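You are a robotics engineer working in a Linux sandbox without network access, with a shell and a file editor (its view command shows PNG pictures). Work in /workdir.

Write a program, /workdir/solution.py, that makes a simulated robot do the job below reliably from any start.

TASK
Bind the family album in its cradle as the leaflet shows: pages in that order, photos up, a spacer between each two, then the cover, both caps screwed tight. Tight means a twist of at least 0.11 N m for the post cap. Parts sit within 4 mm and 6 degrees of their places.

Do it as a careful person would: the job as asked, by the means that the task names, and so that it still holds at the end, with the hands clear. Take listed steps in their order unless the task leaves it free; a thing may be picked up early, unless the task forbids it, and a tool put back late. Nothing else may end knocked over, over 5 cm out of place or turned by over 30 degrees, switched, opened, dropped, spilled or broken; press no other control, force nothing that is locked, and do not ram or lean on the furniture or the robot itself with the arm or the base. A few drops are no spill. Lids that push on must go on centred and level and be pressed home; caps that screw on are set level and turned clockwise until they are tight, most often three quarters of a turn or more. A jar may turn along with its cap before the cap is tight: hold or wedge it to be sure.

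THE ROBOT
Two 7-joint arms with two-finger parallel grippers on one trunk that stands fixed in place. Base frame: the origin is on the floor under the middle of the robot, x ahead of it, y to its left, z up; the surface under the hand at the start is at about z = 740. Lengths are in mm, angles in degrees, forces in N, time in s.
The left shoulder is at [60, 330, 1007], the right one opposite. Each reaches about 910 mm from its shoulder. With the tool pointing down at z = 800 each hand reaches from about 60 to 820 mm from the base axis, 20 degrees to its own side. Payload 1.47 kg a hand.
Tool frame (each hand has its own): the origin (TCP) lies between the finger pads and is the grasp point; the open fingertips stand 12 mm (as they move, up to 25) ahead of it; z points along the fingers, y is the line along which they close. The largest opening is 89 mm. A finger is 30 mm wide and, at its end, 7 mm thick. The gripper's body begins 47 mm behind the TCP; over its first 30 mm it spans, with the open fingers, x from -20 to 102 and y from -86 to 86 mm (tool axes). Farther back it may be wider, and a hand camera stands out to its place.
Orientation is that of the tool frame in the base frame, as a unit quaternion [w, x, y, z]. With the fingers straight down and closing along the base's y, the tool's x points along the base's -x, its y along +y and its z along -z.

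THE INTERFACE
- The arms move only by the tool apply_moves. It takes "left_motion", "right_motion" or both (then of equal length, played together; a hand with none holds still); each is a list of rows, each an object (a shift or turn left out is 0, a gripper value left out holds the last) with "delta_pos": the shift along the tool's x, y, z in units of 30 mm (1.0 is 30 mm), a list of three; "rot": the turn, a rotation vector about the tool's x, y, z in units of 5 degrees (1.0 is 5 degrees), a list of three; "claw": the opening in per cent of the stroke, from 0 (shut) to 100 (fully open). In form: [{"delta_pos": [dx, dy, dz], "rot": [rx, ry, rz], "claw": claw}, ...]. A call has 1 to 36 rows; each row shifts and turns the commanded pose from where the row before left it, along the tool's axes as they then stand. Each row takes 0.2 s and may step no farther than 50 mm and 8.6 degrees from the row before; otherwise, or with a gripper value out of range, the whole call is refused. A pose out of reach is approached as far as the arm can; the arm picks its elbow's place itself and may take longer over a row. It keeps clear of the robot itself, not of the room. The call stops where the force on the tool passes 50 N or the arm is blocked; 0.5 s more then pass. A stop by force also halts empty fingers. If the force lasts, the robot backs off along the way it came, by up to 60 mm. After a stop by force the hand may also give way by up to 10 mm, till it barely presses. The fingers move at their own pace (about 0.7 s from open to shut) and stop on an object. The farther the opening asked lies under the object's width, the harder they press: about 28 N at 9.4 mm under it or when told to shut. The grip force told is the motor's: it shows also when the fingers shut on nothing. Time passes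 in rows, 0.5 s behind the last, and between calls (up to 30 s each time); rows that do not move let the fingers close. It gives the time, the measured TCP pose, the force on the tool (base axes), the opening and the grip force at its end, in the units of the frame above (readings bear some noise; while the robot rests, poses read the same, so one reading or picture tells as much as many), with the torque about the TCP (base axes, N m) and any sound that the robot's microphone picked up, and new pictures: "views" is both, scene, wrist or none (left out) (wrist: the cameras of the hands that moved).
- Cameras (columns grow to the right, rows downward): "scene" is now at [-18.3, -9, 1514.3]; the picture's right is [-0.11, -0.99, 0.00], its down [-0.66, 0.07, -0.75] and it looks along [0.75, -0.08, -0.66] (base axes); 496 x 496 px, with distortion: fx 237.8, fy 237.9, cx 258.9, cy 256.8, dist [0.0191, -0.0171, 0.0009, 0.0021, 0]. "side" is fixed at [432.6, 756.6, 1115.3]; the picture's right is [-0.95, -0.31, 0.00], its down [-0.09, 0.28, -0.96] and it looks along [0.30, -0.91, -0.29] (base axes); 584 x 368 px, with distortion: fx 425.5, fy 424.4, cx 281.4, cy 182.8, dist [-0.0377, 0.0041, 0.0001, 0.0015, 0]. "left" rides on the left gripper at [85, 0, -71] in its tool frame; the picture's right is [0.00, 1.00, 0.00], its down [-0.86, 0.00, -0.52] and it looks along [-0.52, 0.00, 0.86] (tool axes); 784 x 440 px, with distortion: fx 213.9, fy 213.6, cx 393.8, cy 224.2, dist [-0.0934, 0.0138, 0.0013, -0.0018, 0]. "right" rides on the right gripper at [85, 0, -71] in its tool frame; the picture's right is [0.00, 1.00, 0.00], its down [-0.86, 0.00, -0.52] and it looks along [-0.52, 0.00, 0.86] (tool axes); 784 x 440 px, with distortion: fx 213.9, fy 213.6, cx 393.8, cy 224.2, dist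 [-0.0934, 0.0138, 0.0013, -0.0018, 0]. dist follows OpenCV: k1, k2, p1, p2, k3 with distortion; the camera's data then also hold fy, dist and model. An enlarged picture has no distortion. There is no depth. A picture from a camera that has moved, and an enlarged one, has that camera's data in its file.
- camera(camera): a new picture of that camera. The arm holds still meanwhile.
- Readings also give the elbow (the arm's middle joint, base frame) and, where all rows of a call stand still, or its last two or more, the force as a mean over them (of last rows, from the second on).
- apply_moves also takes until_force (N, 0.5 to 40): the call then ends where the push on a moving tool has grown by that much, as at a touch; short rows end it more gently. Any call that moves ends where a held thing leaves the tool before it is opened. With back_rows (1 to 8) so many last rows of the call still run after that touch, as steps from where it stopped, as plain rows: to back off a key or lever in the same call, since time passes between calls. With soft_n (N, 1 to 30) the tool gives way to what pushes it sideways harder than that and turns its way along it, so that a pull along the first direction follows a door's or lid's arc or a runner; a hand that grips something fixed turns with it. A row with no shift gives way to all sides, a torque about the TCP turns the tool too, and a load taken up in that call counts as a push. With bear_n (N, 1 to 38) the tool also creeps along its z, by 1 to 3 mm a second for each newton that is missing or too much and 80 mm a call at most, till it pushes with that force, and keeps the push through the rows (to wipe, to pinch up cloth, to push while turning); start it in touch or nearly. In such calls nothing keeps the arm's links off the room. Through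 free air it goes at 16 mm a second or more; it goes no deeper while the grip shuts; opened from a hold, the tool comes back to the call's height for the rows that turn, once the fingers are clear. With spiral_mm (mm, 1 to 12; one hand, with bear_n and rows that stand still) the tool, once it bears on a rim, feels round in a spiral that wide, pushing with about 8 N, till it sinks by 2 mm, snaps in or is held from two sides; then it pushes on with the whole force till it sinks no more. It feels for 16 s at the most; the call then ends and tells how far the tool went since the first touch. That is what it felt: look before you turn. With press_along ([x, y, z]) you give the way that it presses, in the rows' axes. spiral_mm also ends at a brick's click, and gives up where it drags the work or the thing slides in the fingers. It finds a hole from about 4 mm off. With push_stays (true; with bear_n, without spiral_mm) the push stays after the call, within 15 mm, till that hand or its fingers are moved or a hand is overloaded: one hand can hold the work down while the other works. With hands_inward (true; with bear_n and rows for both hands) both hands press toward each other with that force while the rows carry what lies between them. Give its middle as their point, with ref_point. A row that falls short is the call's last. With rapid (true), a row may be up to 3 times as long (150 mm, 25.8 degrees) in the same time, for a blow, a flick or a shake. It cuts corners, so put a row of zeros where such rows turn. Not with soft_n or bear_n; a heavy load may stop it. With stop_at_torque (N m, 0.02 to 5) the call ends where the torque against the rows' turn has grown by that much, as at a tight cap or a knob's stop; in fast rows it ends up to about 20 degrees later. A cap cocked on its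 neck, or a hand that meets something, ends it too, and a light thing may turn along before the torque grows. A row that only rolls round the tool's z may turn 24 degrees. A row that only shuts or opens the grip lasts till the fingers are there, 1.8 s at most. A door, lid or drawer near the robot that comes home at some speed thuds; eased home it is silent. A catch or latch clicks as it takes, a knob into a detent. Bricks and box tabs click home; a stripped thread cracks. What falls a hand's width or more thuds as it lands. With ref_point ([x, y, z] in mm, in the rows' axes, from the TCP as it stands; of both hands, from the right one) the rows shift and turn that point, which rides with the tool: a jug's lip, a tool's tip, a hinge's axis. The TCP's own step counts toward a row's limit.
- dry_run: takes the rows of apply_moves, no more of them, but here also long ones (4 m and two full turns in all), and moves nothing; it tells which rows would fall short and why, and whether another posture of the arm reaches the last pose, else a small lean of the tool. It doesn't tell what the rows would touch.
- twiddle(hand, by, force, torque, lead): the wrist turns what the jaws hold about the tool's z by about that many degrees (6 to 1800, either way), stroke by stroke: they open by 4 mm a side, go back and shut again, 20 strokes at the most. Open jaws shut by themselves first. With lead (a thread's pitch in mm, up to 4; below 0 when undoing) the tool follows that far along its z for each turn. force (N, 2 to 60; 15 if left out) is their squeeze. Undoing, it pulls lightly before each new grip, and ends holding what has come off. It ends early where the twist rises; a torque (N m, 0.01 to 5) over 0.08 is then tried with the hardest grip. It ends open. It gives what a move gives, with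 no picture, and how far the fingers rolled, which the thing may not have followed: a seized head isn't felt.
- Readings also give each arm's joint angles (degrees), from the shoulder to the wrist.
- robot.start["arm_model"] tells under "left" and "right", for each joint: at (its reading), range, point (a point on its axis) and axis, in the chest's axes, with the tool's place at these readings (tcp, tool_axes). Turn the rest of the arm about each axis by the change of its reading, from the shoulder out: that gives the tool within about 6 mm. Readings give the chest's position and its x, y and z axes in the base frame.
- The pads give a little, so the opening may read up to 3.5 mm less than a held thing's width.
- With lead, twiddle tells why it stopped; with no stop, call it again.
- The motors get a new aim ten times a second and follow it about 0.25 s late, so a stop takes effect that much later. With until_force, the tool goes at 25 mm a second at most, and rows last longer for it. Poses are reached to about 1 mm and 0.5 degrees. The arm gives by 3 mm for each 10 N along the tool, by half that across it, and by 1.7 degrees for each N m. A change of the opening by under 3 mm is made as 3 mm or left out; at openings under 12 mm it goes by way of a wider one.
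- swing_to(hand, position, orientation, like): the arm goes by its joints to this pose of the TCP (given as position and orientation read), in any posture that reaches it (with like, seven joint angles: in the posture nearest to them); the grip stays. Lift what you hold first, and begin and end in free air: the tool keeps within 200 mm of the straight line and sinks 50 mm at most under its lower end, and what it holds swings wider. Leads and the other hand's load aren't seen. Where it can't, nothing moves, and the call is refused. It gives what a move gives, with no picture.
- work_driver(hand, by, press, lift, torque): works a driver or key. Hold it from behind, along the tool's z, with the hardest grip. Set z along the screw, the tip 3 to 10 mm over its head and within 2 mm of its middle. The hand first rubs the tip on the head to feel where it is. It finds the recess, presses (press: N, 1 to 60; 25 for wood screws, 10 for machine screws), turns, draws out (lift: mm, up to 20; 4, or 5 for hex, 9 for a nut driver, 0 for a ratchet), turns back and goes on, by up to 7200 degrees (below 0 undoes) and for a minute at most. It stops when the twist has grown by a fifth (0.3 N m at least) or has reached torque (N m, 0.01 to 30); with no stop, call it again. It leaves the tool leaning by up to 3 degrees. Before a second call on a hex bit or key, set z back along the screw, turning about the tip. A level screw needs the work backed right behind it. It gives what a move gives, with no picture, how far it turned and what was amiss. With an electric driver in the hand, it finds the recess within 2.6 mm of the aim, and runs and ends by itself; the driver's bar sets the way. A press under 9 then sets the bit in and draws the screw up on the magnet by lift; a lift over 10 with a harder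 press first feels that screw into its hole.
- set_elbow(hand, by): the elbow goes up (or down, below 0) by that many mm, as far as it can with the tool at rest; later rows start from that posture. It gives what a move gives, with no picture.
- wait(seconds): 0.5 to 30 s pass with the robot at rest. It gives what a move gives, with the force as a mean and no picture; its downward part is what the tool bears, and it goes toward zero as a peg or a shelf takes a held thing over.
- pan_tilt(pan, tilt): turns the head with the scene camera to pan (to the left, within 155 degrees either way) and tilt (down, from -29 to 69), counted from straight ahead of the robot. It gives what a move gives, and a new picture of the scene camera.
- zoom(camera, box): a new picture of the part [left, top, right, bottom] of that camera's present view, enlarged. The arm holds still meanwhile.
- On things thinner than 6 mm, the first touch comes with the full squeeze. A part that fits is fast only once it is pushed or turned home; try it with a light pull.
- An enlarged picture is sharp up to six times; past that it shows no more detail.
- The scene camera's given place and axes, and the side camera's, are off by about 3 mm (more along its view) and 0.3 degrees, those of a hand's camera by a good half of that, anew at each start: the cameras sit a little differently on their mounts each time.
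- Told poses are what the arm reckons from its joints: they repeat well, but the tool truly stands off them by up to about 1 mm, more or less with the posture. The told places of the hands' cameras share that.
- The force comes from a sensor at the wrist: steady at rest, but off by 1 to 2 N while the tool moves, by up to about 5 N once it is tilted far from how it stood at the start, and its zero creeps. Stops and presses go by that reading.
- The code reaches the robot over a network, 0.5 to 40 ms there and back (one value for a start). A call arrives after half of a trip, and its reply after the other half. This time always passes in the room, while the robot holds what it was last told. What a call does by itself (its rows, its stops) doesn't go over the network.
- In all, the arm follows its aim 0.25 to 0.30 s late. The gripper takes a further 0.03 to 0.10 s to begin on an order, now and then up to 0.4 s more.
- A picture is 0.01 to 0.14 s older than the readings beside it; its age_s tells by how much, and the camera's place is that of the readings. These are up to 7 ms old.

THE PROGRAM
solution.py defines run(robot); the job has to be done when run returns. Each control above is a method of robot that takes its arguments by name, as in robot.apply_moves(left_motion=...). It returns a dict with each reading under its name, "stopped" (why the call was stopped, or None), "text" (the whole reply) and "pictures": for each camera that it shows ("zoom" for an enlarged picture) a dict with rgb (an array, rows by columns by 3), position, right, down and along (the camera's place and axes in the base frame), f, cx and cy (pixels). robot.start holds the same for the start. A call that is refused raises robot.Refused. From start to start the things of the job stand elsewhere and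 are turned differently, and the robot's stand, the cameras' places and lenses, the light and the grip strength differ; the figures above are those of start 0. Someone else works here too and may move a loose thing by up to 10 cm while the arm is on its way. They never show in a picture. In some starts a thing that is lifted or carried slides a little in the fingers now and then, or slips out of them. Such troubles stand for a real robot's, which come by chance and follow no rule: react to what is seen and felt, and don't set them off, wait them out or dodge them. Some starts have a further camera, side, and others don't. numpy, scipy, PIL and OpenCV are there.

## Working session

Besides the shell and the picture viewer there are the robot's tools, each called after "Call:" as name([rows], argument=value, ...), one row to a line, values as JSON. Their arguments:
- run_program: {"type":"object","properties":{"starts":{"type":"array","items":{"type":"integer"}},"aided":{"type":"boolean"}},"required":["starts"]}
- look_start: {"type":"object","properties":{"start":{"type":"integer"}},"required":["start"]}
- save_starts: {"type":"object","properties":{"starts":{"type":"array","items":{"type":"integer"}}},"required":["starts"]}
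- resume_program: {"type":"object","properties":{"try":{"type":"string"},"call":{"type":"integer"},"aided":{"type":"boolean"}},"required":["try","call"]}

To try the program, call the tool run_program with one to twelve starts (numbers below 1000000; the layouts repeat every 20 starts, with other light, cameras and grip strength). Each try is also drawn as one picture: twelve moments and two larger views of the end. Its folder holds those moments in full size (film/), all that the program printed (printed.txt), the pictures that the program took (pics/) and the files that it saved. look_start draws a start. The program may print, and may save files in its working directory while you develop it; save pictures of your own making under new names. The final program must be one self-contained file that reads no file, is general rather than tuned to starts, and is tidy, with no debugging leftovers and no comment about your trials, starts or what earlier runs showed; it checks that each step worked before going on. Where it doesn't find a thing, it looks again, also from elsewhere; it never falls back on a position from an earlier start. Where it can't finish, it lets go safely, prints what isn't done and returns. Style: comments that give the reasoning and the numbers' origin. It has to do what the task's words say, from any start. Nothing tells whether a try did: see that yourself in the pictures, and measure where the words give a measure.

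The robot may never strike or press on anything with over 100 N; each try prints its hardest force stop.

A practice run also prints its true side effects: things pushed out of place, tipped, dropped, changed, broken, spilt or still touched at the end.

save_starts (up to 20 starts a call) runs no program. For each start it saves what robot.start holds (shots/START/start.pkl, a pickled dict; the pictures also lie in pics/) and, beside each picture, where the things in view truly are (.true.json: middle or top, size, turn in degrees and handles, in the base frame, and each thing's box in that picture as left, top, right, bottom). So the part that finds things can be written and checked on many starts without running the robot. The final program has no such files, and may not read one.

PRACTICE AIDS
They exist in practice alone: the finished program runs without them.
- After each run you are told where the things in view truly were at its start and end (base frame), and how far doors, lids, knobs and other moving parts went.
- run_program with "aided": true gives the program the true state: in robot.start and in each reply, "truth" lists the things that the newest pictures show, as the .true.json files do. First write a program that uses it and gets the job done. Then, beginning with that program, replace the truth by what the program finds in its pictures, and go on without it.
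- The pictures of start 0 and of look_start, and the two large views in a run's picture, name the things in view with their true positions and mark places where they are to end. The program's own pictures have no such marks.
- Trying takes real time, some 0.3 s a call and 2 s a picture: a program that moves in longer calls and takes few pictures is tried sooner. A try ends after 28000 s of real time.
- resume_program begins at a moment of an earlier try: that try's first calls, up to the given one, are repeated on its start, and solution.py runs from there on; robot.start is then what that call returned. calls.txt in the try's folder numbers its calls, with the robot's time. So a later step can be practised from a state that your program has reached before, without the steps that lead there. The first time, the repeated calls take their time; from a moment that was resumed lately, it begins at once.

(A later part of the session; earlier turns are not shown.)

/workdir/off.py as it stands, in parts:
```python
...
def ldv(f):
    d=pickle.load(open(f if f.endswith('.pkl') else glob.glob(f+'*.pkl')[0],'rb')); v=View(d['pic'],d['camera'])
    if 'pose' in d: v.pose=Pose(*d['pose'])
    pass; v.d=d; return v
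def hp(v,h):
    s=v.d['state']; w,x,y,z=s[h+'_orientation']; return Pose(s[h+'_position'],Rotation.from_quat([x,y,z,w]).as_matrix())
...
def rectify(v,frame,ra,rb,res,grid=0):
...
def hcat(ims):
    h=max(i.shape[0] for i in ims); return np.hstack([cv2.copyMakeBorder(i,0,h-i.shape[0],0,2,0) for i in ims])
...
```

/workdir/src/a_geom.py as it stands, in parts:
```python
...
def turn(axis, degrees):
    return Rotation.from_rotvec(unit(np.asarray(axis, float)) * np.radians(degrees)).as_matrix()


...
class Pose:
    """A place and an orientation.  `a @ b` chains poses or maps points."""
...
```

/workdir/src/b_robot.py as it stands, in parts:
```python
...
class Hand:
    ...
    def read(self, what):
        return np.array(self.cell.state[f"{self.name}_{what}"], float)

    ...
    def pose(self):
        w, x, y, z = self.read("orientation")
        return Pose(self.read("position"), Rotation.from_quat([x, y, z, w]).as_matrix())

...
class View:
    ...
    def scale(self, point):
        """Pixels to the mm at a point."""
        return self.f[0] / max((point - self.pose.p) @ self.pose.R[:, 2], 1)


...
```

```bash
cd /workdir && ls && ls runs | tail -12 && cat lg.sh && cat off.py && cat tile.py && cat summ.py && python summ.py 2>/dev/null | head -40
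```

```text
aik.py
an1.py
an2.py
e1.py
e2.py
e3.py
e4.py
e5.py
e6.py
kin.py
lg.sh
mk.sh
mktab.py
mont.py
off.py
pics
rect.py
runs
shots
solution.py
src
start0
summ.py
t1.py
t2.py
t3.py
t4.py
t5.py
t6.py
t7.py
tile.py
v
xbase.py
015_start0
016_start0
017_start0
018_start0
019_start0
020_start0
021_start0
021_start2
021_start8
022_start0
023_start0
024_start0
# lg.sh run from-pattern : compact log
awk -v p="$2" '$0~p{f=1} f' $1/log.txt | grep -v -e ' rise' -e ' swing' | sed 's/ q\[[^]]*\]//; s/<add_sheet:[0-9]*//; s/<run:[0-9]*//; s/(left hand): //; s/; the commanded.*//' | cut -c1-${3:-170}
# offline helpers
import pickle,glob,sys
exec(open('/workdir/src/a_geom.py').read()); exec(open('/workdir/src/b_robot.py').read()); exec(open('/workdir/src/c_see.py').read()); exec(open('/workdir/src/x0.py').read().replace('TABLE=740.','').replace('def plan_pick','def old_plan').replace('def observer','def old_obs')); exec(open('/workdir/src/d_things.py').read()); exec(open('/workdir/src/tab.py').read())
np.set_printoptions(precision=2,suppress=True,linewidth=170)
def ldv(f):
    d=pickle.load(open(f if f.endswith('.pkl') else glob.glob(f+'*.pkl')[0],'rb')); v=View(d['pic'],d['camera'])
    if 'pose' in d: v.pose=Pose(*d['pose'])
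    pass; v.d=d; return v
def hp(v,h):
    s=v.d['state']; w,x,y,z=s[h+'_orientation']; return Pose(s[h+'_position'],Rotation.from_quat([x,y,z,w]).as_matrix())
def draw(v,polys=(),pts=(),sc=1,im=None):
    if im is None: im=cv2.resize(v.rgb[:,:,::-1],None,fx=sc,fy=sc,interpolation=cv2.INTER_CUBIC)
    for P in polys:
        cv2.polylines(im,[np.round(((v.project(P)+.5)*sc-.5)*16).astype(np.int32)],True,(0,255,0),1,cv2.LINE_AA,4)
    for p in pts:
        cv2.drawMarker(im,tuple(int(round(x)) for x in (v.project(p)+.5)*sc-.5),(255,0,255),cv2.MARKER_CROSS,9,1)
    return im
OUT=np.array([[-90,-65,0],[-90,65,0],[90,65,0],[90,-65,0.]])
def rectify(v,frame,ra,rb,res,grid=0):
    A,B=np.meshgrid(np.arange(ra[0],ra[1],res),np.arange(rb[1],rb[0],-res))
    uv=v.project(frame@np.stack([A,B,0*A],-1)).astype(np.float32)
    im=cv2.remap(v.rgb[:,:,::-1].copy(),uv[...,0],uv[...,1],cv2.INTER_CUBIC)
    if grid:
        ov=im.copy()
        for x in range(int(np.ceil(ra[0]/grid))*grid,int(ra[1]),grid):
            c=int(round((x-ra[0])/res)); cv2.line(ov,(c,0),(c,im.shape[0]),(255,255,0),1)
            for q in(im,ov): cv2.putText(q,str(x),(c+1,10),0,0.33,(0,255,255),1)
        for x in range(int(np.ceil(rb[0]/grid))*grid,int(rb[1]),grid):
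            c=int(round((rb[1]-x)/res)); cv2.line(ov,(0,c),(im.shape[1],c),(255,255,0),1)
            for q in(im,ov): cv2.putText(q,str(x),(1,c-1),0,0.33,(0,255,255),1)
        im=cv2.addWeighted(im,0.7,ov,0.3,0)
    return im
def tru(run,name):
    T=pickle.load(open(run+'/T.pkl','rb')); return sorted([t for t in T if t['name']==name],key=lambda t:t['centre'])
def hcat(ims):
    h=max(i.shape[0] for i in ims); return np.hstack([cv2.copyMakeBorder(i,0,h-i.shape[0],0,2,0) for i in ims])
def vcat(ims):
    w=max(i.shape[1] for i in ims); return np.vstack([cv2.copyMakeBorder(i,0,2,0,w-i.shape[1],0) for i in ims])
def DBG(*a): print('[%s]'%' '.join('%.2f'%x for x in a),end='')
import cv2,sys,numpy as np
# tile.py out ncols scale files...
out=sys.argv[1]; nc=int(sys.argv[2]); sc=float(sys.argv[3])
ims=[]
for f in sys.argv[4:]:
    im=cv2.imread(f)
    if sc!=1: im=cv2.resize(im,None,fx=sc,fy=sc,interpolation=cv2.INTER_AREA if sc<1 else cv2.INTER_CUBIC)
    cv2.putText(im,'/'.join(f.split('/')[-1:])[:-4],(3,14),0,0.5,(0,255,255),1)
    ims.append(im)
h=max(i.shape[0] for i in ims); w=max(i.shape[1] for i in ims)
ims=[cv2.copyMakeBorder(i,0,h-i.shape[0],0,w-i.shape[1],0) for i in ims]
while len(ims)%nc: ims.append(np.zeros_like(ims[0]))
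cv2.imwrite(out,np.vstack([np.hstack(ims[i:i+nc]) for i in range(0,len(ims),nc)]))
import json,glob,pickle
for s in range(20):
    d=pickle.load(open(f'shots/{s}/start.pkl','rb'))
    T={}
    for f in glob.glob(f'shots/{s}/pics/*.true.json'):
        for t in json.load(open(f))['things']:
            k=(t['name'],tuple(t.get('centre',t.get('top',[]))))
            if k not in T or 'size' in t: T[k]=t
    print('---',s,'side' in d['pictures'],[round(x) for x in d['left_position']],[round(x) for x in d['right_position']],d['head pan, tilt'])
    o=[]
    for k in sorted(T):
        t=T[k]
        if 'size' not in t: o.append(str(t)); continue
        o.append('%s %s t%g y%g/%g'%(t['name'].split()[-1],','.join('%d'%c for c in t['centre']),t['size'][2],t['yaw'],t['tilt']))
    print('  '+' | '.join(o))
--- 0 True [456, 81, 1048] [481, -411, 1026] [-6.2, 41.3]
  back 710,-30,800 t30 y-90/0 | cover 761,-316,840 t3 y173/90 | page 600,-298,840 t5 y-7/85 | page 642,-303,840 t5 y-7/85 | page 685,-307,840 t2 y-7/85 | page 725,-312,840 t5 y-7/85 | cradle 710,-30,765 t50 y-90/0 | tray 700,230,747 t15 y-90/0 | rack 678,-307,758 t36 y-97/0 | cap 621,265,750 t11 y124/0 | cap 632,195,750 t11 y90/0 | strip 722,175,756 t3 y-90/0 | strip 722,230,756 t3 y-90/0 | strip 722,285,756 t3 y-90/0
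--- 1 True [388, 56, 1077] [425, -420, 1022] [-4.6, 49.5]
  back 560,-30,800 t30 y-90/0 | cover 612,-327,840 t3 y174/90 | page 451,-313,840 t5 y-5/85 | page 492,-317,840 t5 y-5/85 | page 536,-321,840 t2 y-5/85 | page 576,-324,840 t5 y-5/85 | cradle 560,-30,765 t50 y-90/0 | tray 533,231,747 t15 y-94/0 | {'name': 'checked napkin', 'centre': [709.0, -633.0, 760.0], 'corners': [[637.0, -584.0, 741.0], [705.0, -717.0, 762.0], [802.0, -633.0, 742.0], [765.0, -512.0, 743.0]], 'top_z': 800.0, 'own_corners': [[637.0, -584.0, 741.0], [678.0, -693.0, 741.0], [677.0, -669.0, 778.0], [765.0, -512.0, 743.0]], 'lies_open': 0.22, 'box': [253, 142, 269, 160]} | rack 529,-320,758 t36 y-95/0 | cap 463,201,750 t11 y86/0 | cap 468,271,750 t11 y86/0 | strip 551,174,756 t3 y-94/0 | strip 555,229,756 t3 y-94/0 | strip 559,284,756 t3 y-94/0
--- 2 True [457, 72, 1042] [364, -285, 1100] [-2.9, 52.9]
  back 510,20,800 t30 y-90/0 | cover 548,-291,840 t3 y170/90 | leaflet 790,53,873 t265 y-106/0 | page 389,-264,840 t5 y-9/85 | page 430,-271,840 t5 y-9/85 | page 473,-278,840 t2 y-9/85 | page 513,-285,840 t5 y-9/85 | cradle 510,20,765 t50 y-90/0 | tray 500,280,747 t15 y-90/0 | rack 466,-277,758 t36 y-99/0 | cap 432,245,750 t11 y90/0 | cap 432,315,750 t11 y90/0 | strip 522,225,756 t3 y-90/0 | strip 522,280,756 t3 y-90/0 | strip 522,335,756 t3 y-90/0
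--- 3 True [432, 165, 1075] [416, -202, 1057] [3.0, 52.7]
  back 560,120,800 t30 y-90/0 | cover 611,-184,840 t3 y169/90 | page 452,-156,840 t5 y-10/85 | page 493,-163,840 t5 y-10/85 | page 536,-171,840 t2 y-10/85 | page 576,-178,840 t5 y-10/85 | cradle 560,120,765 t50 y-90/0 | tray 550,380,747 t15 y-90/0 | rack 529,-170,758 t36 y-100/0 | cap 482,345,750 t11 y90/0 | cap 482,415,750 t11 y90/0 | strip 572,325,756 t3 y-90/0 | strip 572,380,756 t3 y-90/0 | strip 572,435,756 t3 y-90/0
--- 4 True [381, 93, 1124] [321, -634, 1122] [1.7, 49.7]
  back 660,70,800 t30 y-90/0 | cover 722,-206,840 t3 y-173/90 | page 561,-227,840 t5 y8/85 | page 603,-222,840 t5 y8/85 | page 646,-216,840 t2 y8/85 | page 686,-210,840 t5 y8/85 | cap 581,314,750 t11 y28/0 | cap 607,371,750 t11 y81/0 | strip 682,268,756 t3 y-99/0 | strip 691,323,756 t3 y-99/0 | strip 699,377,756 t3 y-99/0
--- 5 True [462, 28, 1080] [423, -482, 1029] [-12.5, 48.7]
  back 610,-80,800 t30 y-90/0 | cover 665,-370,840 t3 y-179/90 | page 504,-374,840 t5 y1/85 | page 546,-373,840 t5 y1/85 | page 589,-372,840 t2 y1/85 | page 630,-371,840 t5 y1/85 | cradle 610,-80,765 t50 y-90/0 | tray 577,179,747 t15 y-93/0 | rack 582,-372,758 t36 y-89/0 | cap 498,205,750 t11 y91/0 | cap 505,135,750 t11 y-169/0 | strip 597,123,756 t3 y-93/0 | strip 599,178,756 t3 y-93/0 | strip 602,233,756 t3 y-93/0
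--- 6 True [387, 54, 1076] [356, -295, 1120] [0.0, 37.3]
  back 710,-30,800 t30 y-90/0 | cover 754,-310,840 t3 y174/90 | page 593,-297,840 t5 y-5/85 | page 635,-300,840 t5 y-5/85 | page 678,-304,840 t2 y-5/85 | page 718,-307,840 t5 y-5/85 | cap 633,194,750 t11 y89/0 | cap 634,264,750 t11 y89/0 | strip 723,173,756 t3 y-91/0 | strip 724,228,756 t3 y-91/0 | strip 724,283,756 t3 y-91/0
--- 7 True [426, 183, 1032] [407, -219, 1054] [1.7, 41.1]
  back 660,120,800 t30 y-90/0 | cover 724,-178,840 t3 y-174/90 | page 563,-197,840 t5 y7/85 | page 605,-192,840 t5 y7/85 | page 648,-187,840 t2 y7/85 | page 689,-183,840 t5 y7/85 | cradle 660,120,765 t50 y-90/0 | tray 646,386,747 t15 y-101/0 | rack 641,-188,758 t36 y-83/0 | cap 564,379,750 t11 y-120/0 | cap 587,441,750 t11 y64/0 | strip 658,328,756 t3 y-101/0 | strip 668,382,756 t3 y-101/0 | strip 678,436,756 t3 y-101/0
--- 8 True [456, 80, 1042] [377, -268, 1128] [-4.6, 45.9]
  back 660,20,800 t30 y-90/0 | cover 688,-242,840 t3 y-156/90 | page 541,-310,840 t5 y25/85 | page 579,-292,840 t5 y25/85 | page 619,-274,840 t2 y25/85 | page 656,-257,840 t5 y25/85 | cradle 660,20,765 t50 y-90/0 | tray 679,278,747 t15 y-99/0 | rack 612,-277,758 t36 y-65/0 | cap 607,254,750 t11 y81/0 | cap 618,323,750 t11 y81/0 | strip 692,220,756 t3 y-99/0 | strip 701,275,756 t3 y-99/0 | strip 710,329,756 t3 y-99/0
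--- 9 True [386, 67, 1088] [376, -270, 1107] [-3.5, 51.8]
  back 510,20,800 t30 y-90/0 | cover 565,-266,840 t3 y175/90 | page 403,-253,840 t5 y-4/85 | page 445,-256,840 t5 y-4/85 | page 489,-260,840 t2 y-4/85 | page 529,-263,840 t5 y-4/85 | cradle 510,20,765 t50 y-90/0 | tray 528,281,747 t15 y-101/0 | rack 481,-259,758 t36 y-94/0 | cap 455,259,750 t11 y79/0 | cap 467,328,750 t11 y79/0 | strip 539,223,756 t3 y-101/0 | strip 549,277,756 t3 y-101/0 | strip 560,331,756 t3 y-101/0
--- 10 True [377, 106, 1064] [304, -648, 1020] [-0.1, 43.8]
  back 560,70,800 t30 y-90/0 | cover 602,-209,840 t3 y-164/90 | page 447,-255,840 t5 y17/85 | page 488,-243,840 t5 y17/85 | page 529,-231,840 t2 y17/85 | page 568,-219,840 t5 y17/85 | cradle 560,70,765 t50 y-90/0 | tray 518,325,747 t15 y-94/0 | cap 448,294,750 t11 y86/0 | cap 453,364,750 t11 y86/0 | strip 537,268,756 t3 y-94/0 | strip 540,323,756 t3 y-94/0 | strip 544,378,756 t3 y-94/0
--- 11 True [418, 198, 1085] [425, -184, 1066] [7.4, 51.4]
  back 560,120,800 t30 y-90/0 | cover 602,-148,840 t3 y178/90 | page 441,-145,840 t5 y-1/85 | page 483,-146,840 t5 y-1/85 | page 526,-146,840 t2 y-1/85 | page 567,-147,840 t5 y-1/85 | cradle 560,120,765 t50 y-90/0 | tray 532,381,747 t15 y-93/0 | rack 519,-146,758 t36 y-91/0 | cap 451,433,750 t11 y-115/0 | cap 462,349,750 t11 y87/0 | strip 551,325,756 t3 y-93/0 | strip 554,379,756 t3 y-93/0 | strip 557,434,756 t3 y-93/0
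--- 12 True [381, 92, 1122] [405, -224, 1062] [1.0, 48.3]
  back 560,70,800 t30 y-90/0 | cover 622,-249,840 t3 y159/90 | page 471,-193,840 t5 y-20/85 | page 510,-208,840 t5 y-20/85 | page 551,-223,840 t2 y-20/85 | page 589,-237,840 t5 y-20/85 | cradle 560,70,765 t50 y-90/0 | rack 544,-220,758 t36 y-110/0 | cap 460,308,750 t11 y74/0 | cap 461,358,750 t11 y148/0 | strip 541,265,756 t3 y-106/0 | strip 556,318,756 t3 y-106/0 | strip 571,371,756 t3 y-106/0
--- 13 True [381, 92, 1115] [395, -240, 1050] [-0.3, 47.3]
  cover 746,-196,840 t3 y-178/90 | page 585,-204,840 t5 y3/85 | page 627,-202,840 t5 y3/85 | page 670,-200,840 t2 y3/85 | page 711,-198,840 t5 y3/85 | rack 663,-200,758 t36 y-87/0 | cap 665,321,750 t11 y66/0 | cap 693,385,750 t11 y66/0 | strip 740,266,756 t3 y-114/0 | strip 762,316,756 t3 y-114/0 | strip 784,367,756 t3 y-114/0
--- 14 True [374, 116, 1101] [393, -245, 1107] [3.8, 50.5]
  back 610,70,800 t30 y-90/0 | cover 667,-226,840 t3 y179/90 | page 506,-226,840 t5 y0/85 | page 548,-226,840 t5 y0/85 | page 591,-226,840 t2 y0/85 | page 632,-226,840 t5 y0/85 | cradle 610,70,765 t50 y-90/0 | rack 584,-226,758 t36 y-90/0 | cap 525,306,750 t11 y83/0 | cap 533,375,750 t11 y83/0 | strip 612,275,756 t3 y-97/0 | strip 618,330,756 t3 y-97/0 | strip 625,385,756 t3 y-97/0
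--- 15 True [451, 107, 1030] [422, -327, 1058] [-2.9, 56.5]
  back 560,20,800 t30 y-90/0 | cover 604,-277,840 t3 y179/90 | page 443,-277,840 t5 y0/85 | page 485,-277,840 t5 y0/85 | page 528,-277,840 t2 y0/85 | page 569,-277,840 t5 y0/85 | cradle 560,20,765 t50 y-90/0 | tray 600,267,747 t15 y-98/0 | rack 521,-277,758 t36 y-90/0 | cap 528,241,750 t11 y82/0 | cap 537,311,750 t11 y82/0 | strip 614,209,756 t3 y-98/0 | strip 622,264,756 t3 y-98/0 | strip 629,318,756 t3 y-98/0
--- 16 True [460, 50, 997] [462, -466, 1049] [-11.6, 42.0]
  back 560,-30,800 t30 y-90/0 | cover 586,-292,840 t3 y-158/90 | leaflet 855,57,873 t265 y-107/0 | page 436,-354,840 t5 y22/85 | page 475,-338,840 t5 y22/85 | page 515,-321,840 t2 y22/85 | page 553,-306,840 t5 y22/85 | cradle 560,-30,765 t50 y-90/0 | tray 543,230,747 t15 y-103/0 | {'name': 'checked napkin', 'centre': [709.0, -633.0, 760.0], 'corners': [[637.0, -584.0, 741.0], [705.0, -717.0, 762.0], [802.0, -633.0, 742.0], [765.0, -512.0, 743.0]], 'top_z': 800.0, 'own_corners': [[637.0, -584.0, 741.0], [678.0, -693.0, 741.0], [677.0, -669.0, 778.0], [765.0, -512.0, 743.0]], 'lies_open': 0.22, 'box': [227, 142, 271, 166]} | rack 508,-324,758 t36 y-68/0 | cap 459,227,750 t11 y143/0 | cap 485,279,750 t11 y77/0 | strip 552,171,756 t3 y-103/0 | strip 565,225,756 t3 y-103/0 | strip 577,278,756 t3 y-103/0
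--- 17 True [378, 101, 1066] [401, -231, 1077] [-4.7, 37.3]
  back 660,70,800 t30 y-90/0 | cover 692,-193,840 t3 y-163/90 | page 538,-242,840 t5 y18/85 | page 578,-229,840 t5 y18/85 | page 620,-216,840 t2 y18/85 | page 658,-204,840 t5 y18/85 | cradle 660,70,765 t50 y-90/0 | rack 613,-218,758 t36 y-72/0 | cap 584,294,750 t11 y88/0 | cap 586,364,750 t11 y88/0 | strip 673,271,756 t3 y-92/0 | strip 675,325,756 t3 y-92/0 | strip 677,380,756 t3 y-92/0
--- 18 True [450, 106, 1034] [310, -642, 1031] [3.1, 41.5]
  back 560,70,800 t30 y-90/0 | cover 629,-228,840 t3 y179/90 | page 468,-227,840 t5 y0/85 | page 510,-227,840 t5 y0/85 | page 553,-227,840 t2 y0/85 | page 594,-227,840 t5 y0/85 | cradle 560,70,765 t50 y-90/0 | tray 541,327,747 t15 y-92/0 | rack 546,-227,758 t36 y-90/0 | cap 472,294,750 t11 y88/0 | cap 474,364,750 t11 y88/0 | strip 561,271,756 t3 y-92/0 | strip 563,326,756 t3 y-92/0 | strip 565,381,756 t3 y-92/0
--- 19 True [389, 46, 1088] [387, -382, 1127] [-5.8, 46.7]
  back 610,-30,800 t30 y-90/0 | cover 679,-317,840 t3 y-171/90 | page 520,-345,840 t5 y10/85 | page 561,-338,840 t5 y10/85 | page 604,-330,840 t2 y10/85 | page 644,-323,840 t5 y10/85 | cradle 610,-30,765 t50 y-90/0 | rack 597,-331,758 t36 y-80/0 | cap 548,200,750 t11 y84/0 | cap 556,270,750 t11 y84/0 | strip 635,171,756 t3 y-96/0 | strip 641,225,756 t3 y-96/0 | strip 647,280,756 t3 y-96/0
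```

View /workdir/start0/pics/000_scene.png

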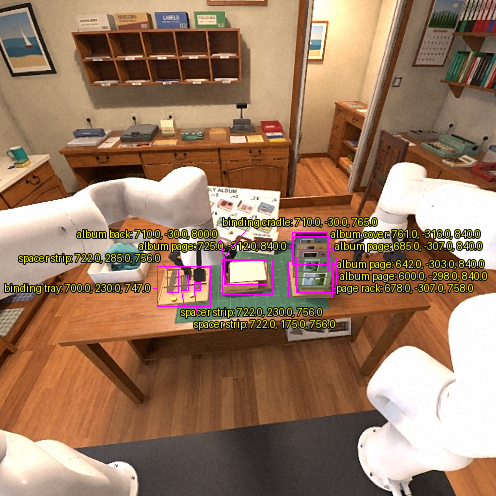

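```bash
cd /workdir && ls runs/021_start0 | tr '\n' ' ' | sed 's/[0-9a-z_]*\.pkl //g' | cut -c1-2500; echo; sh lg.sh runs/021_start0 'add_cap|find_part: ' 170 | tail -120 | cut -c1-160 | awk 'NR<=28 || NR>=85'
```

```text
001_overviews.jpg 002_see_leaflet.jpg 003_overviews.jpg 004_calibrate.jpg 005_calibrate.jpg 006_calibrate.jpg 007_calibrate.jpg 008_calibrate.jpg 009_calibrate.jpg 010_overviews.jpg 011_see_rack.jpg 012_draw_sheet.jpg 013_pass_sheet.jpg 014_see_posts.jpg 015_see_holes.jpg 016_see_holes.jpg 017_down.jpg 018_open.jpg 019_lay_sheet.jpg 020_overviews.jpg 021_find_part.jpg 022_add_spacer.jpg 023_see_posts.jpg 024_see_strip.jpg 025_see_strip.jpg 026_add_spacer.jpg 027_draw_sheet.jpg 028_pass_sheet.jpg 029_see_posts.jpg 030_see_holes.jpg 031_see_holes.jpg 032_down.jpg 033_open.jpg 034_lay_sheet.jpg 035_find_part.jpg 036_add_spacer.jpg 037_see_posts.jpg 038_see_strip.jpg 039_see_strip.jpg 040_see_strip.jpg 041_add_spacer.jpg 042_draw_sheet.jpg 043_pass_sheet.jpg 044_see_posts.jpg 045_see_holes.jpg 046_see_holes.jpg 047_see_holes.jpg 048_see_holes.jpg 049_down.jpg 050_open.jpg 051_lay_sheet.jpg 052_find_part.jpg 053_add_spacer.jpg 054_see_posts.jpg 055_see_strip.jpg 056_see_strip.jpg 057_see_strip.jpg 058_add_spacer.jpg 059_draw_sheet.jpg 060_pass_sheet.jpg 061_see_posts.jpg 062_see_holes.jpg 063_see_holes.jpg 064_down.jpg 065_open.jpg 066_lay_sheet.jpg 067_draw_sheet.jpg 068_pass_sheet.jpg 069_see_posts.jpg 070_see_holes.jpg 071_see_holes.jpg 072_down.jpg 073_open.jpg 074_lay_sheet.jpg 075_square_up.jpg 076_square_up.jpg 077_find_part.jpg 078_add_cap.jpg 079_see_posts.jpg 080_add_cap.jpg 081_over.jpg 082_set.jpg 083_tight.jpg 084_find_part.jpg 085_add_cap.jpg 086_see_posts.jpg 087_add_cap.jpg 088_over.jpg 089_set.jpg calls.txt film film.png log.txt pics printed.txt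 solution.py 

329 t470 l tighten:1071<add_cap:1056 p[751.2, 46.8, 839.3] F[-0.2, 0.7, 0.9] T[-0.11, -0.01, -0.03] w27.6 g0   
330 t471 l tighten:1072<add_cap:1056 p[750.7, 46.9, 838.7] F[-0.3, 0.3, 0.8] T[-0.09, 0.02, -0.02] w19.6 g28   
331 t474 l tighten:1075<add_cap:1056 p[750.9, 46.4, 838.5] F[0.0, -0.1, 1.1] T[0.0, 0.04, -0.03] w19.6 g28   
   #82 tighten: 2 False -45.00 -0.01
332 t474 l tighten:1070<add_cap:1056 p[751.0, 46.4, 838.5] F[-0.1, 0.4, 0.9] T[-0.02, 0.0, 0.01] w27.6 g0   
333 t478 l tighten:1071<add_cap:1056 p[751.4, 46.8, 838.5] F[-0.1, 0.5, 0.6] T[-0.1, 0.03, -0.04] w27.6 g0   
334 t479 l tighten:1072<add_cap:1056 p[751.0, 46.9, 839.2] F[-1.0, 0.3, 0.9] T[-0.02, 0.0, -0.02] w19.6 g28   
335 t482 l tighten:1075<add_cap:1056 p[751.0, 46.3, 838.8] F[-1.4, 0.3, 1.1] T[0.01, 0.0, -0.02] w19.6 g28   
   #82 tighten: 3 False -45.00 0.00
336 t483 l tighten:1070<add_cap:1056 p[751.0, 46.3, 838.8] F[-0.1, 0.1, 1.0] T[0.03, -0.01, 0.0] w27.6 g0   
337 t486 l tighten:1071<add_cap:1056 p[751.3, 46.7, 838.8] F[0.4, 0.0, 0.7] T[-0.02, 0.09, 0.01] w27.6 g0   
338 t487 l tighten:1072<add_cap:1056 p[751.3, 46.7, 839.0] F[0.2, 0.4, 1.5] T[-0.05, 0.09, 0.01] w19.6 g28   
339 t490 l tighten:1075<add_cap:1056 p[750.8, 46.6, 838.9] F[-1.0, 0.5, 1.8] T[0.02, 0.06, -0.01] w19.6 g28   
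   #82 tighten: 4 False -45.00 -0.02
340 t491 l tighten:1070<add_cap:1056 p[750.8, 46.6, 838.9] F[-0.1, 0.3, 1.3] T[0.01, 0.01, 0.01] w27.6 g0   
341 t494 l tighten:1071<add_cap:1056 p[751.4, 46.6, 838.6] F[-0.6, 0.5, 1.1] T[-0.09, -0.03, -0.03] w27.6 g0   
342 t495 l tighten:1072<add_cap:1056 p[751.4, 46.7, 838.6] F[-0.6, 0.8, 1.4] T[-0.07, 0.04, -0.02] w19.6 g28   
343 t498 l tighten:1075<add_cap:1056 p[751.1, 46.2, 838.6] F[-1.9, 0.7, 0.7] T[-0.05, -0.05, 0.01] w19.6 g28   
   #82 tighten: 5 False -45.00 0.03
344 t499 l tighten:1070<add_cap:1056 p[751.1, 46.2, 838.6] F[-0.4, 0.5, 0.8] T[-0.05, -0.04, 0.01] w27.6 g0   
345 t502 l tighten:1071<add_cap:1056 p[751.6, 47.2, 839.2] F[0.0, 0.6, 0.4] T[-0.09, 0.02, -0.02] w27.6 g0   
346 t503 l tighten:1072<add_cap:1056 p[751.4, 47.3, 838.9] F[-0.3, 0.7, 0.6] T[-0.07, 0.05, -0.01] w19.6 g28   
347 t506 l tighten:1075<add_cap:1056 p[751.0, 46.1, 838.8] F[-1.4, 0.4, 0.8] T[-0.04, -0.06, 0.02] w19.6 g28   
   #82 tighten: 6 False -45.00 0.03
348 t507 l tighten:1070<add_cap:1056 p[751.1, 46.1, 838.8] F[-0.2, 0.3, 0.5] T[-0.02, -0.03, 0.0] w27.6 g0   
349 t510 l tighten:1071<add_cap:1056 p[752.3, 47.2, 838.3] F[0.0, 1.0, 0.6] T[-0.16, 0.03, -0.04] w27.6 g0   
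350 t511 l tighten:1072<add_cap:1056 p[751.5, 46.9, 839.4] F[-1.6, 0.9, 1.6] T[-0.05, 0.03, 0.0] w19.6 g28   
351 t514 l tighten:1075<add_cap:1056 p[751.0, 45.8, 839.1] F[-1.2, 0.3, 0.7] T[-0.03, -0.1, 0.03] w19.2 g28   
399 t598 l pick:956<add_cap:1036 p[629.4, 265.3, 796.0] F[0.1, 0.0, 0.5] T[0.01, 0.01, 0.0] w20.0 g28   
401 t601 l add_cap:1042 p[633.1, 64.4, 865.5] F[0.3, -0.1, 0.7] T[0.0, 0.05, 0.0] w20.0 g28   
   #86 find_posts: 0.82 1.00 p[711.16  45.88 815.  ] r[ 0.   0.  -0.2]
   #87 locate: add_cap 0.77 0.97 p[623.21  68.87 847.74] r[ -0.2  -0.1 -24.7] moved p[-2.8  -0.03 -2.43] r[0. 0. 0.]
404 t603 l add_cap:1050 p[681.5, 41.7, 846.0] F[0.0, 0.3, 0.3] T[-0.06, -0.01, 0.01] w20.0 g27   
406 t605 l add_cap:1052 p[681.3, 41.6, 841.4] F[0.5, 0.4, 1.1] T[-0.08, 0.09, 0.0] w20.0 g28  stopped in row 4 the force on the tool changed by as much as was a
   #88 add_cap: True [671.38  46.11 812.66] [671.16  46.02 815.  ]
408 t606 l tighten:1070<add_cap:1056 p[681.2, 41.6, 841.4] F[0.6, 0.4, 0.7] T[-0.06, 0.09, 0.01] w28.0 g0   
409 t608 l tighten:1071<add_cap:1056 p[677.6, 50.0, 835.8] F[0.3, 0.3, 0.6] T[-0.04, 0.04, 0.0] w28.0 g0   
410 t609 l tighten:1072<add_cap:1056 p[677.4, 50.0, 835.7] F[-0.1, 0.3, 0.4] T[-0.01, 0.03, 0.0] w19.2 g28   
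411 t613 l tighten:1075<add_cap:1056 p[672.0, 38.2, 836.1] F[0.6, 0.2, 0.8] T[-0.04, 0.11, 0.0] w19.2 g28   
   #89 tighten: 0 False -60.00 0.00
412 t614 l tighten:1070<add_cap:1056 p[672.1, 38.2, 836.0] F[0.6, 0.1, 0.7] T[-0.02, 0.1, 0.0] w28.8 g0   
413 t617 l tighten:1071<add_cap:1056 p[677.4, 50.6, 835.5] F[0.2, 0.2, 0.5] T[-0.02, 0.04, 0.0] w28.8 g0   
414 t618 l tighten:1072<add_cap:1056 p[677.3, 50.5, 835.4] F[0.2, -0.1, 0.5] T[-0.02, 0.01, 0.01] w19.6 g28   
415 t622 l tighten:1075<add_cap:1056 p[671.2, 38.8, 835.0] F[0.0, -0.3, 0.7] T[-0.03, -0.06, -0.01] w19.6 g27   
   #89 tighten: 1 False -60.00 -0.02
416 t623 l tighten:1070<add_cap:1056 p[671.2, 38.8, 835.1] F[-0.5, 0.4, 0.5] T[-0.06, -0.07, 0.0] w28.0 g0   
417 t627 l tighten:1071<add_cap:1056 p[676.0, 50.6, 836.2] F[-0.2, 0.5, 0.9] T[-0.07, -0.02, -0.01] w28.0 g0   
418 t628 l tighten:1072<add_cap:1056 p[676.2, 50.8, 835.7] F[0.1, 0.1, 0.8] T[-0.02, -0.01, 0.01] w19.6 g28   
419 t632 l tighten:1075<add_cap:1056 p[670.5, 39.2, 835.5] F[1.1, 0.5, 0.4] T[-0.07, 0.03, -0.02] w19.6 g28   
   #89 tighten: 2 False -60.00 -0.03
420 t632 l tighten:1070<add_cap:1056 p[670.4, 39.2, 835.5] F[0.3, 0.5, 0.3] T[-0.08, 0.06, 0.0] w28.0 g0   
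421 t636 l tighten:1071<add_cap:1056 p[675.6, 51.6, 835.8] F[0.2, 0.6, 0.1] T[-0.09, 0.03, 0.0] w28.0 g0   
422 t637 l tighten:1072<add_cap:1056 p[676.0, 51.3, 836.2] F[1.0, -0.3, 0.5] T[-0.09, 0.0, 0.02] w19.6 g28   
423 t641 l tighten:1075<add_cap:1056 p[670.5, 39.9, 835.9] F[3.5, 0.7, 0.4] T[-0.08, -0.12, -0.01] w19.6 g28   
   #89 tighten: 3 False -60.00 -0.03
424 t642 l tighten:1070<add_cap:1056 p[669.6, 39.9, 836.0] F[0.0, 0.7, 0.4] T[-0.1, 0.0, 0.01] w27.6 g0   
425 t646 l tighten:1071<add_cap:1056 p[674.5, 52.0, 835.8] F[-0.1, 0.3, 0.7] T[-0.04, -0.01, -0.01] w27.6 g0   
426 t647 l tighten:1072<add_cap:1056 p[675.0, 52.0, 836.3] F[1.1, -0.3, 1.1] T[-0.05, -0.07, 0.02] w19.2 g28   
427 t651 l tighten:1075<add_cap:1056 p[669.9, 40.9, 836.0] F[2.7, 1.8, 1.0] T[-0.04, -0.13, -0.02] w19.2 g28   
   #89 tighten: 4 False -60.00 -0.04
428 t652 l tighten:1070<add_cap:1056 p[668.8, 39.9, 835.9] F[-0.1, 0.6, 0.4] T[-0.08, 0.0, -0.01] w27.6 g0   
429 t656 l tighten:1071<add_cap:1056 p[674.5, 52.1, 835.3] F[0.0, 0.3, 0.8] T[-0.04, 0.01, 0.0] w27.6 g0   
430 t657 l tighten:1072<add_cap:1056 p[674.9, 51.8, 835.4] F[1.5, -0.4, 0.5] T[-0.11, -0.04, 0.01] w19.2 g28   
431 t661 l tighten:1075<add_cap:1056 p[669.3, 41.3, 835.1] F[3.6, 1.1, 0.4] T[-0.02, 0.08, 0.0] w19.2 g28   
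```

```bash
cd /workdir && ls runs/021_start0/*.png runs/021_start0/film | head -30; ls runs/021_start0/pics | head -5
```

```text
runs/021_start0/film.png

runs/021_start0/film:
00_0s.png
01_30s.png
02_54s.png
03_93s.png
04_114s.png
05_161s.png
06_202s.png
07_283s.png
08_350s.png
09_483s.png
10_566s.png
11_661s.png
000_left.json
000_left.png
000_right.json
000_right.png
000_scene.json
```

View /workdir/runs/021_start0/film.png

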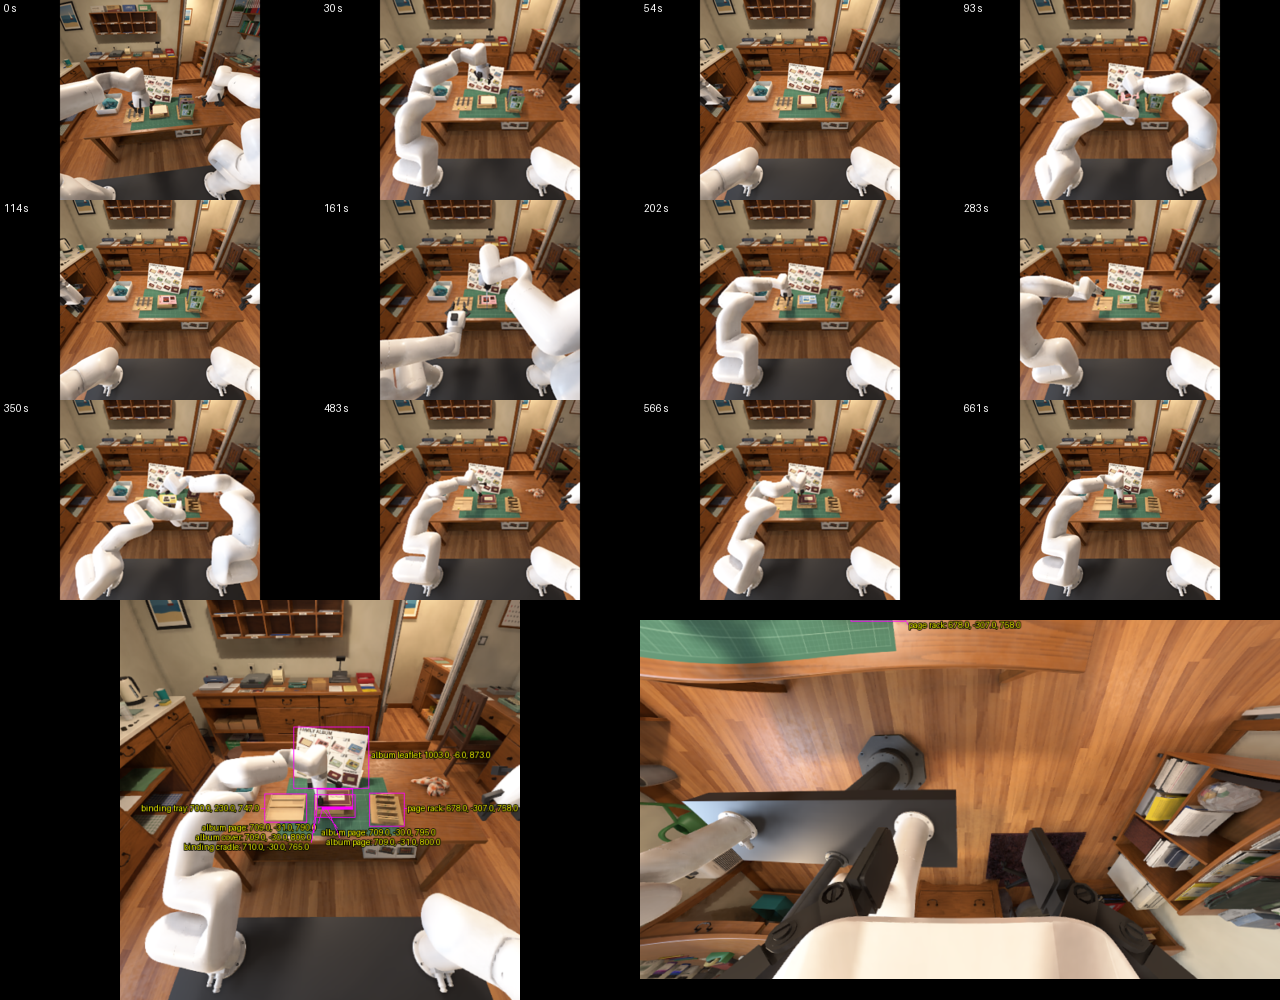

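```bash
cd /workdir/runs/021_start0 && python ../../tile.py ../../v/a.jpg 4 0.42 002_see_leaflet.jpg 011_see_rack.jpg 012_draw_sheet.jpg 013_pass_sheet.jpg 016_see_holes.jpg 019_lay_sheet.jpg 021_find_part.jpg 022_add_spacer.jpg 024_see_strip.jpg 026_add_spacer.jpg 075_square_up.jpg 078_add_cap.jpg 080_add_cap.jpg 081_over.jpg 082_set.jpg 083_tight.jpg; python -c "
import cv2; print(cv2.imread('/workdir/v/a.jpg').shape)"
```

```text
(832, 1316, 3)
```

View /workdir/v/a.jpg

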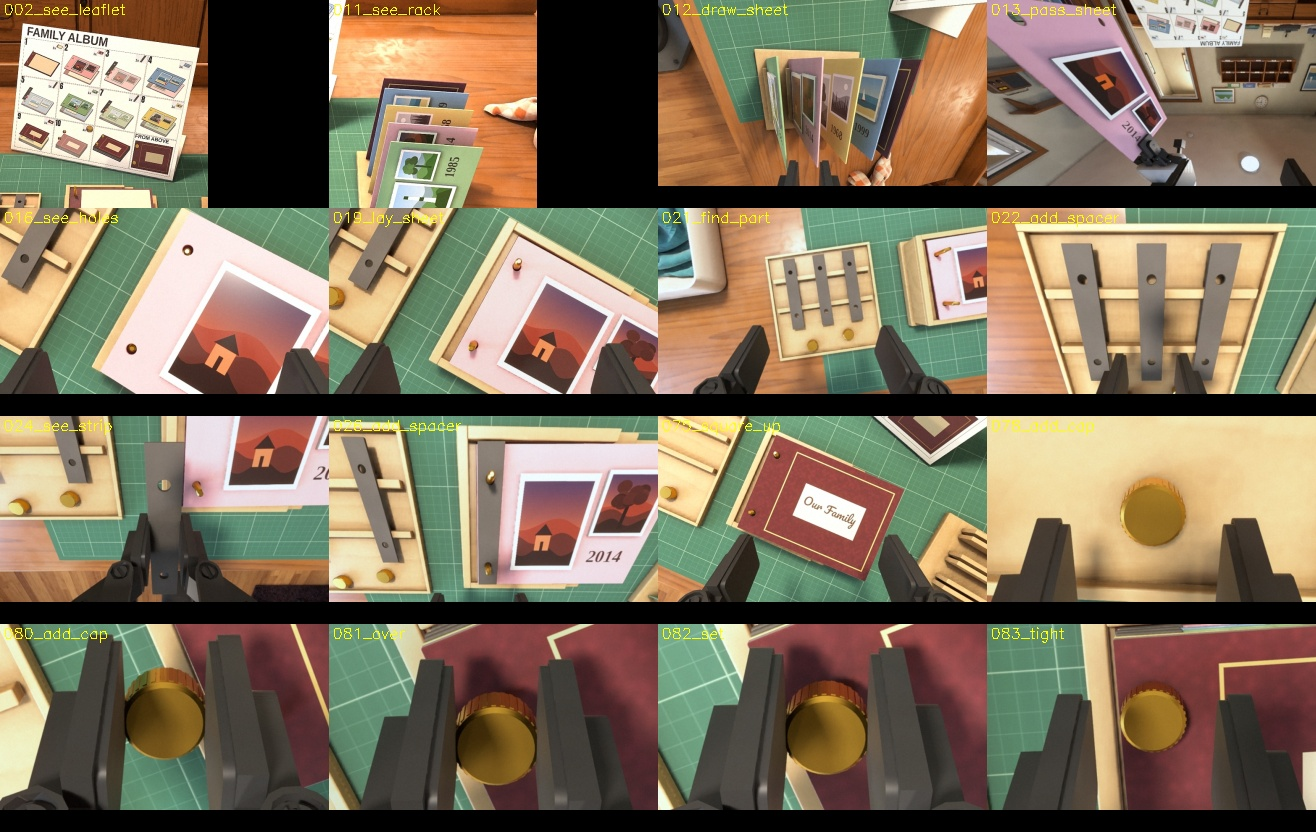

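```bash
cd /workdir && cat > t8.py <<'E'
exec(open('off.py').read())
R='runs/021_start0/'
ims=[]
for pre,post,truth in (('078','080',(632,195)),('085','087',(621,265))):
    v=ldv(R+pre); print(v.pose.p, hp(v,'left').p, v.rgb.shape, v.scale(np.array([*truth,756])))
    im=rectify(v,Pose([*truth,756],turn(Z,-90)),(-16,16),(-16,22),0.1,2); ims.append(im)
for k in ('083',):
    v=ldv(R+k); print(v.pose.p)
cv2.imwrite('v/a.jpg',hcat(ims+[cv2.imread(glob.glob(R+k+'*.jpg')[0])[:,200:600] for k in('081','088')]))
E
python t8.py; grep -n "locate: add_cap\|find_part" runs/021_start0/log.txt | grep '#' | tail -8
```

```text
[682.14 197.9  908.95] [623.7 196.  815.8] (443, 784, 3) 7.666196910742169
[703.68 264.94 882.8 ] [619.9 264.9 811.4] (443, 784, 3) 8.364989487076702
[810.51  42.1  972.25]
326:   #77 find_part: 0.91 1.00 p[632.72 195.14 756.  ] r[0. 0. 0.]
327:   #77 locate: add_cap 0.59 0.69 p[699.86 232.69 755.  ] r[0.  0.  2.6] moved p[-0.14 -2.31  0.  ] r[0.  0.  2.6]
329:   #78 locate: add_cap 0.88 1.00 p[632.55 194.35 756.  ] r[0. 0. 0.] moved p[-0.18 -0.79  0.  ] r[0. 0. 0.]
337:   #80 locate: add_cap 0.60 0.94 p[704.34  66.09 846.85] r[  0.2   0.1 -22.3] moved p[-2.04  0.34 -4.16] r[0. 0. 0.]
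430:   #84 find_part: 0.90 1.00 p[621.73 265.03 756.  ] r[0. 0. 0.]
431:   #84 locate: add_cap 0.56 0.62 p[702.22 231.69 755.  ] r[ 0.  0. -0.] moved p[ 2.22 -3.31  0.  ] r[ 0.  0. -0.]
433:   #85 locate: add_cap 0.88 0.94 p[621.3  265.01 756.  ] r[0. 0. 0.] moved p[-0.43 -0.02  0.  ] r[0. 0. 0.]
441:   #87 locate: add_cap 0.77 0.97 p[623.21  68.87 847.74] r[ -0.2  -0.1 -24.7] moved p[-2.8  -0.03 -2.43] r[0. 0. 0.]
```

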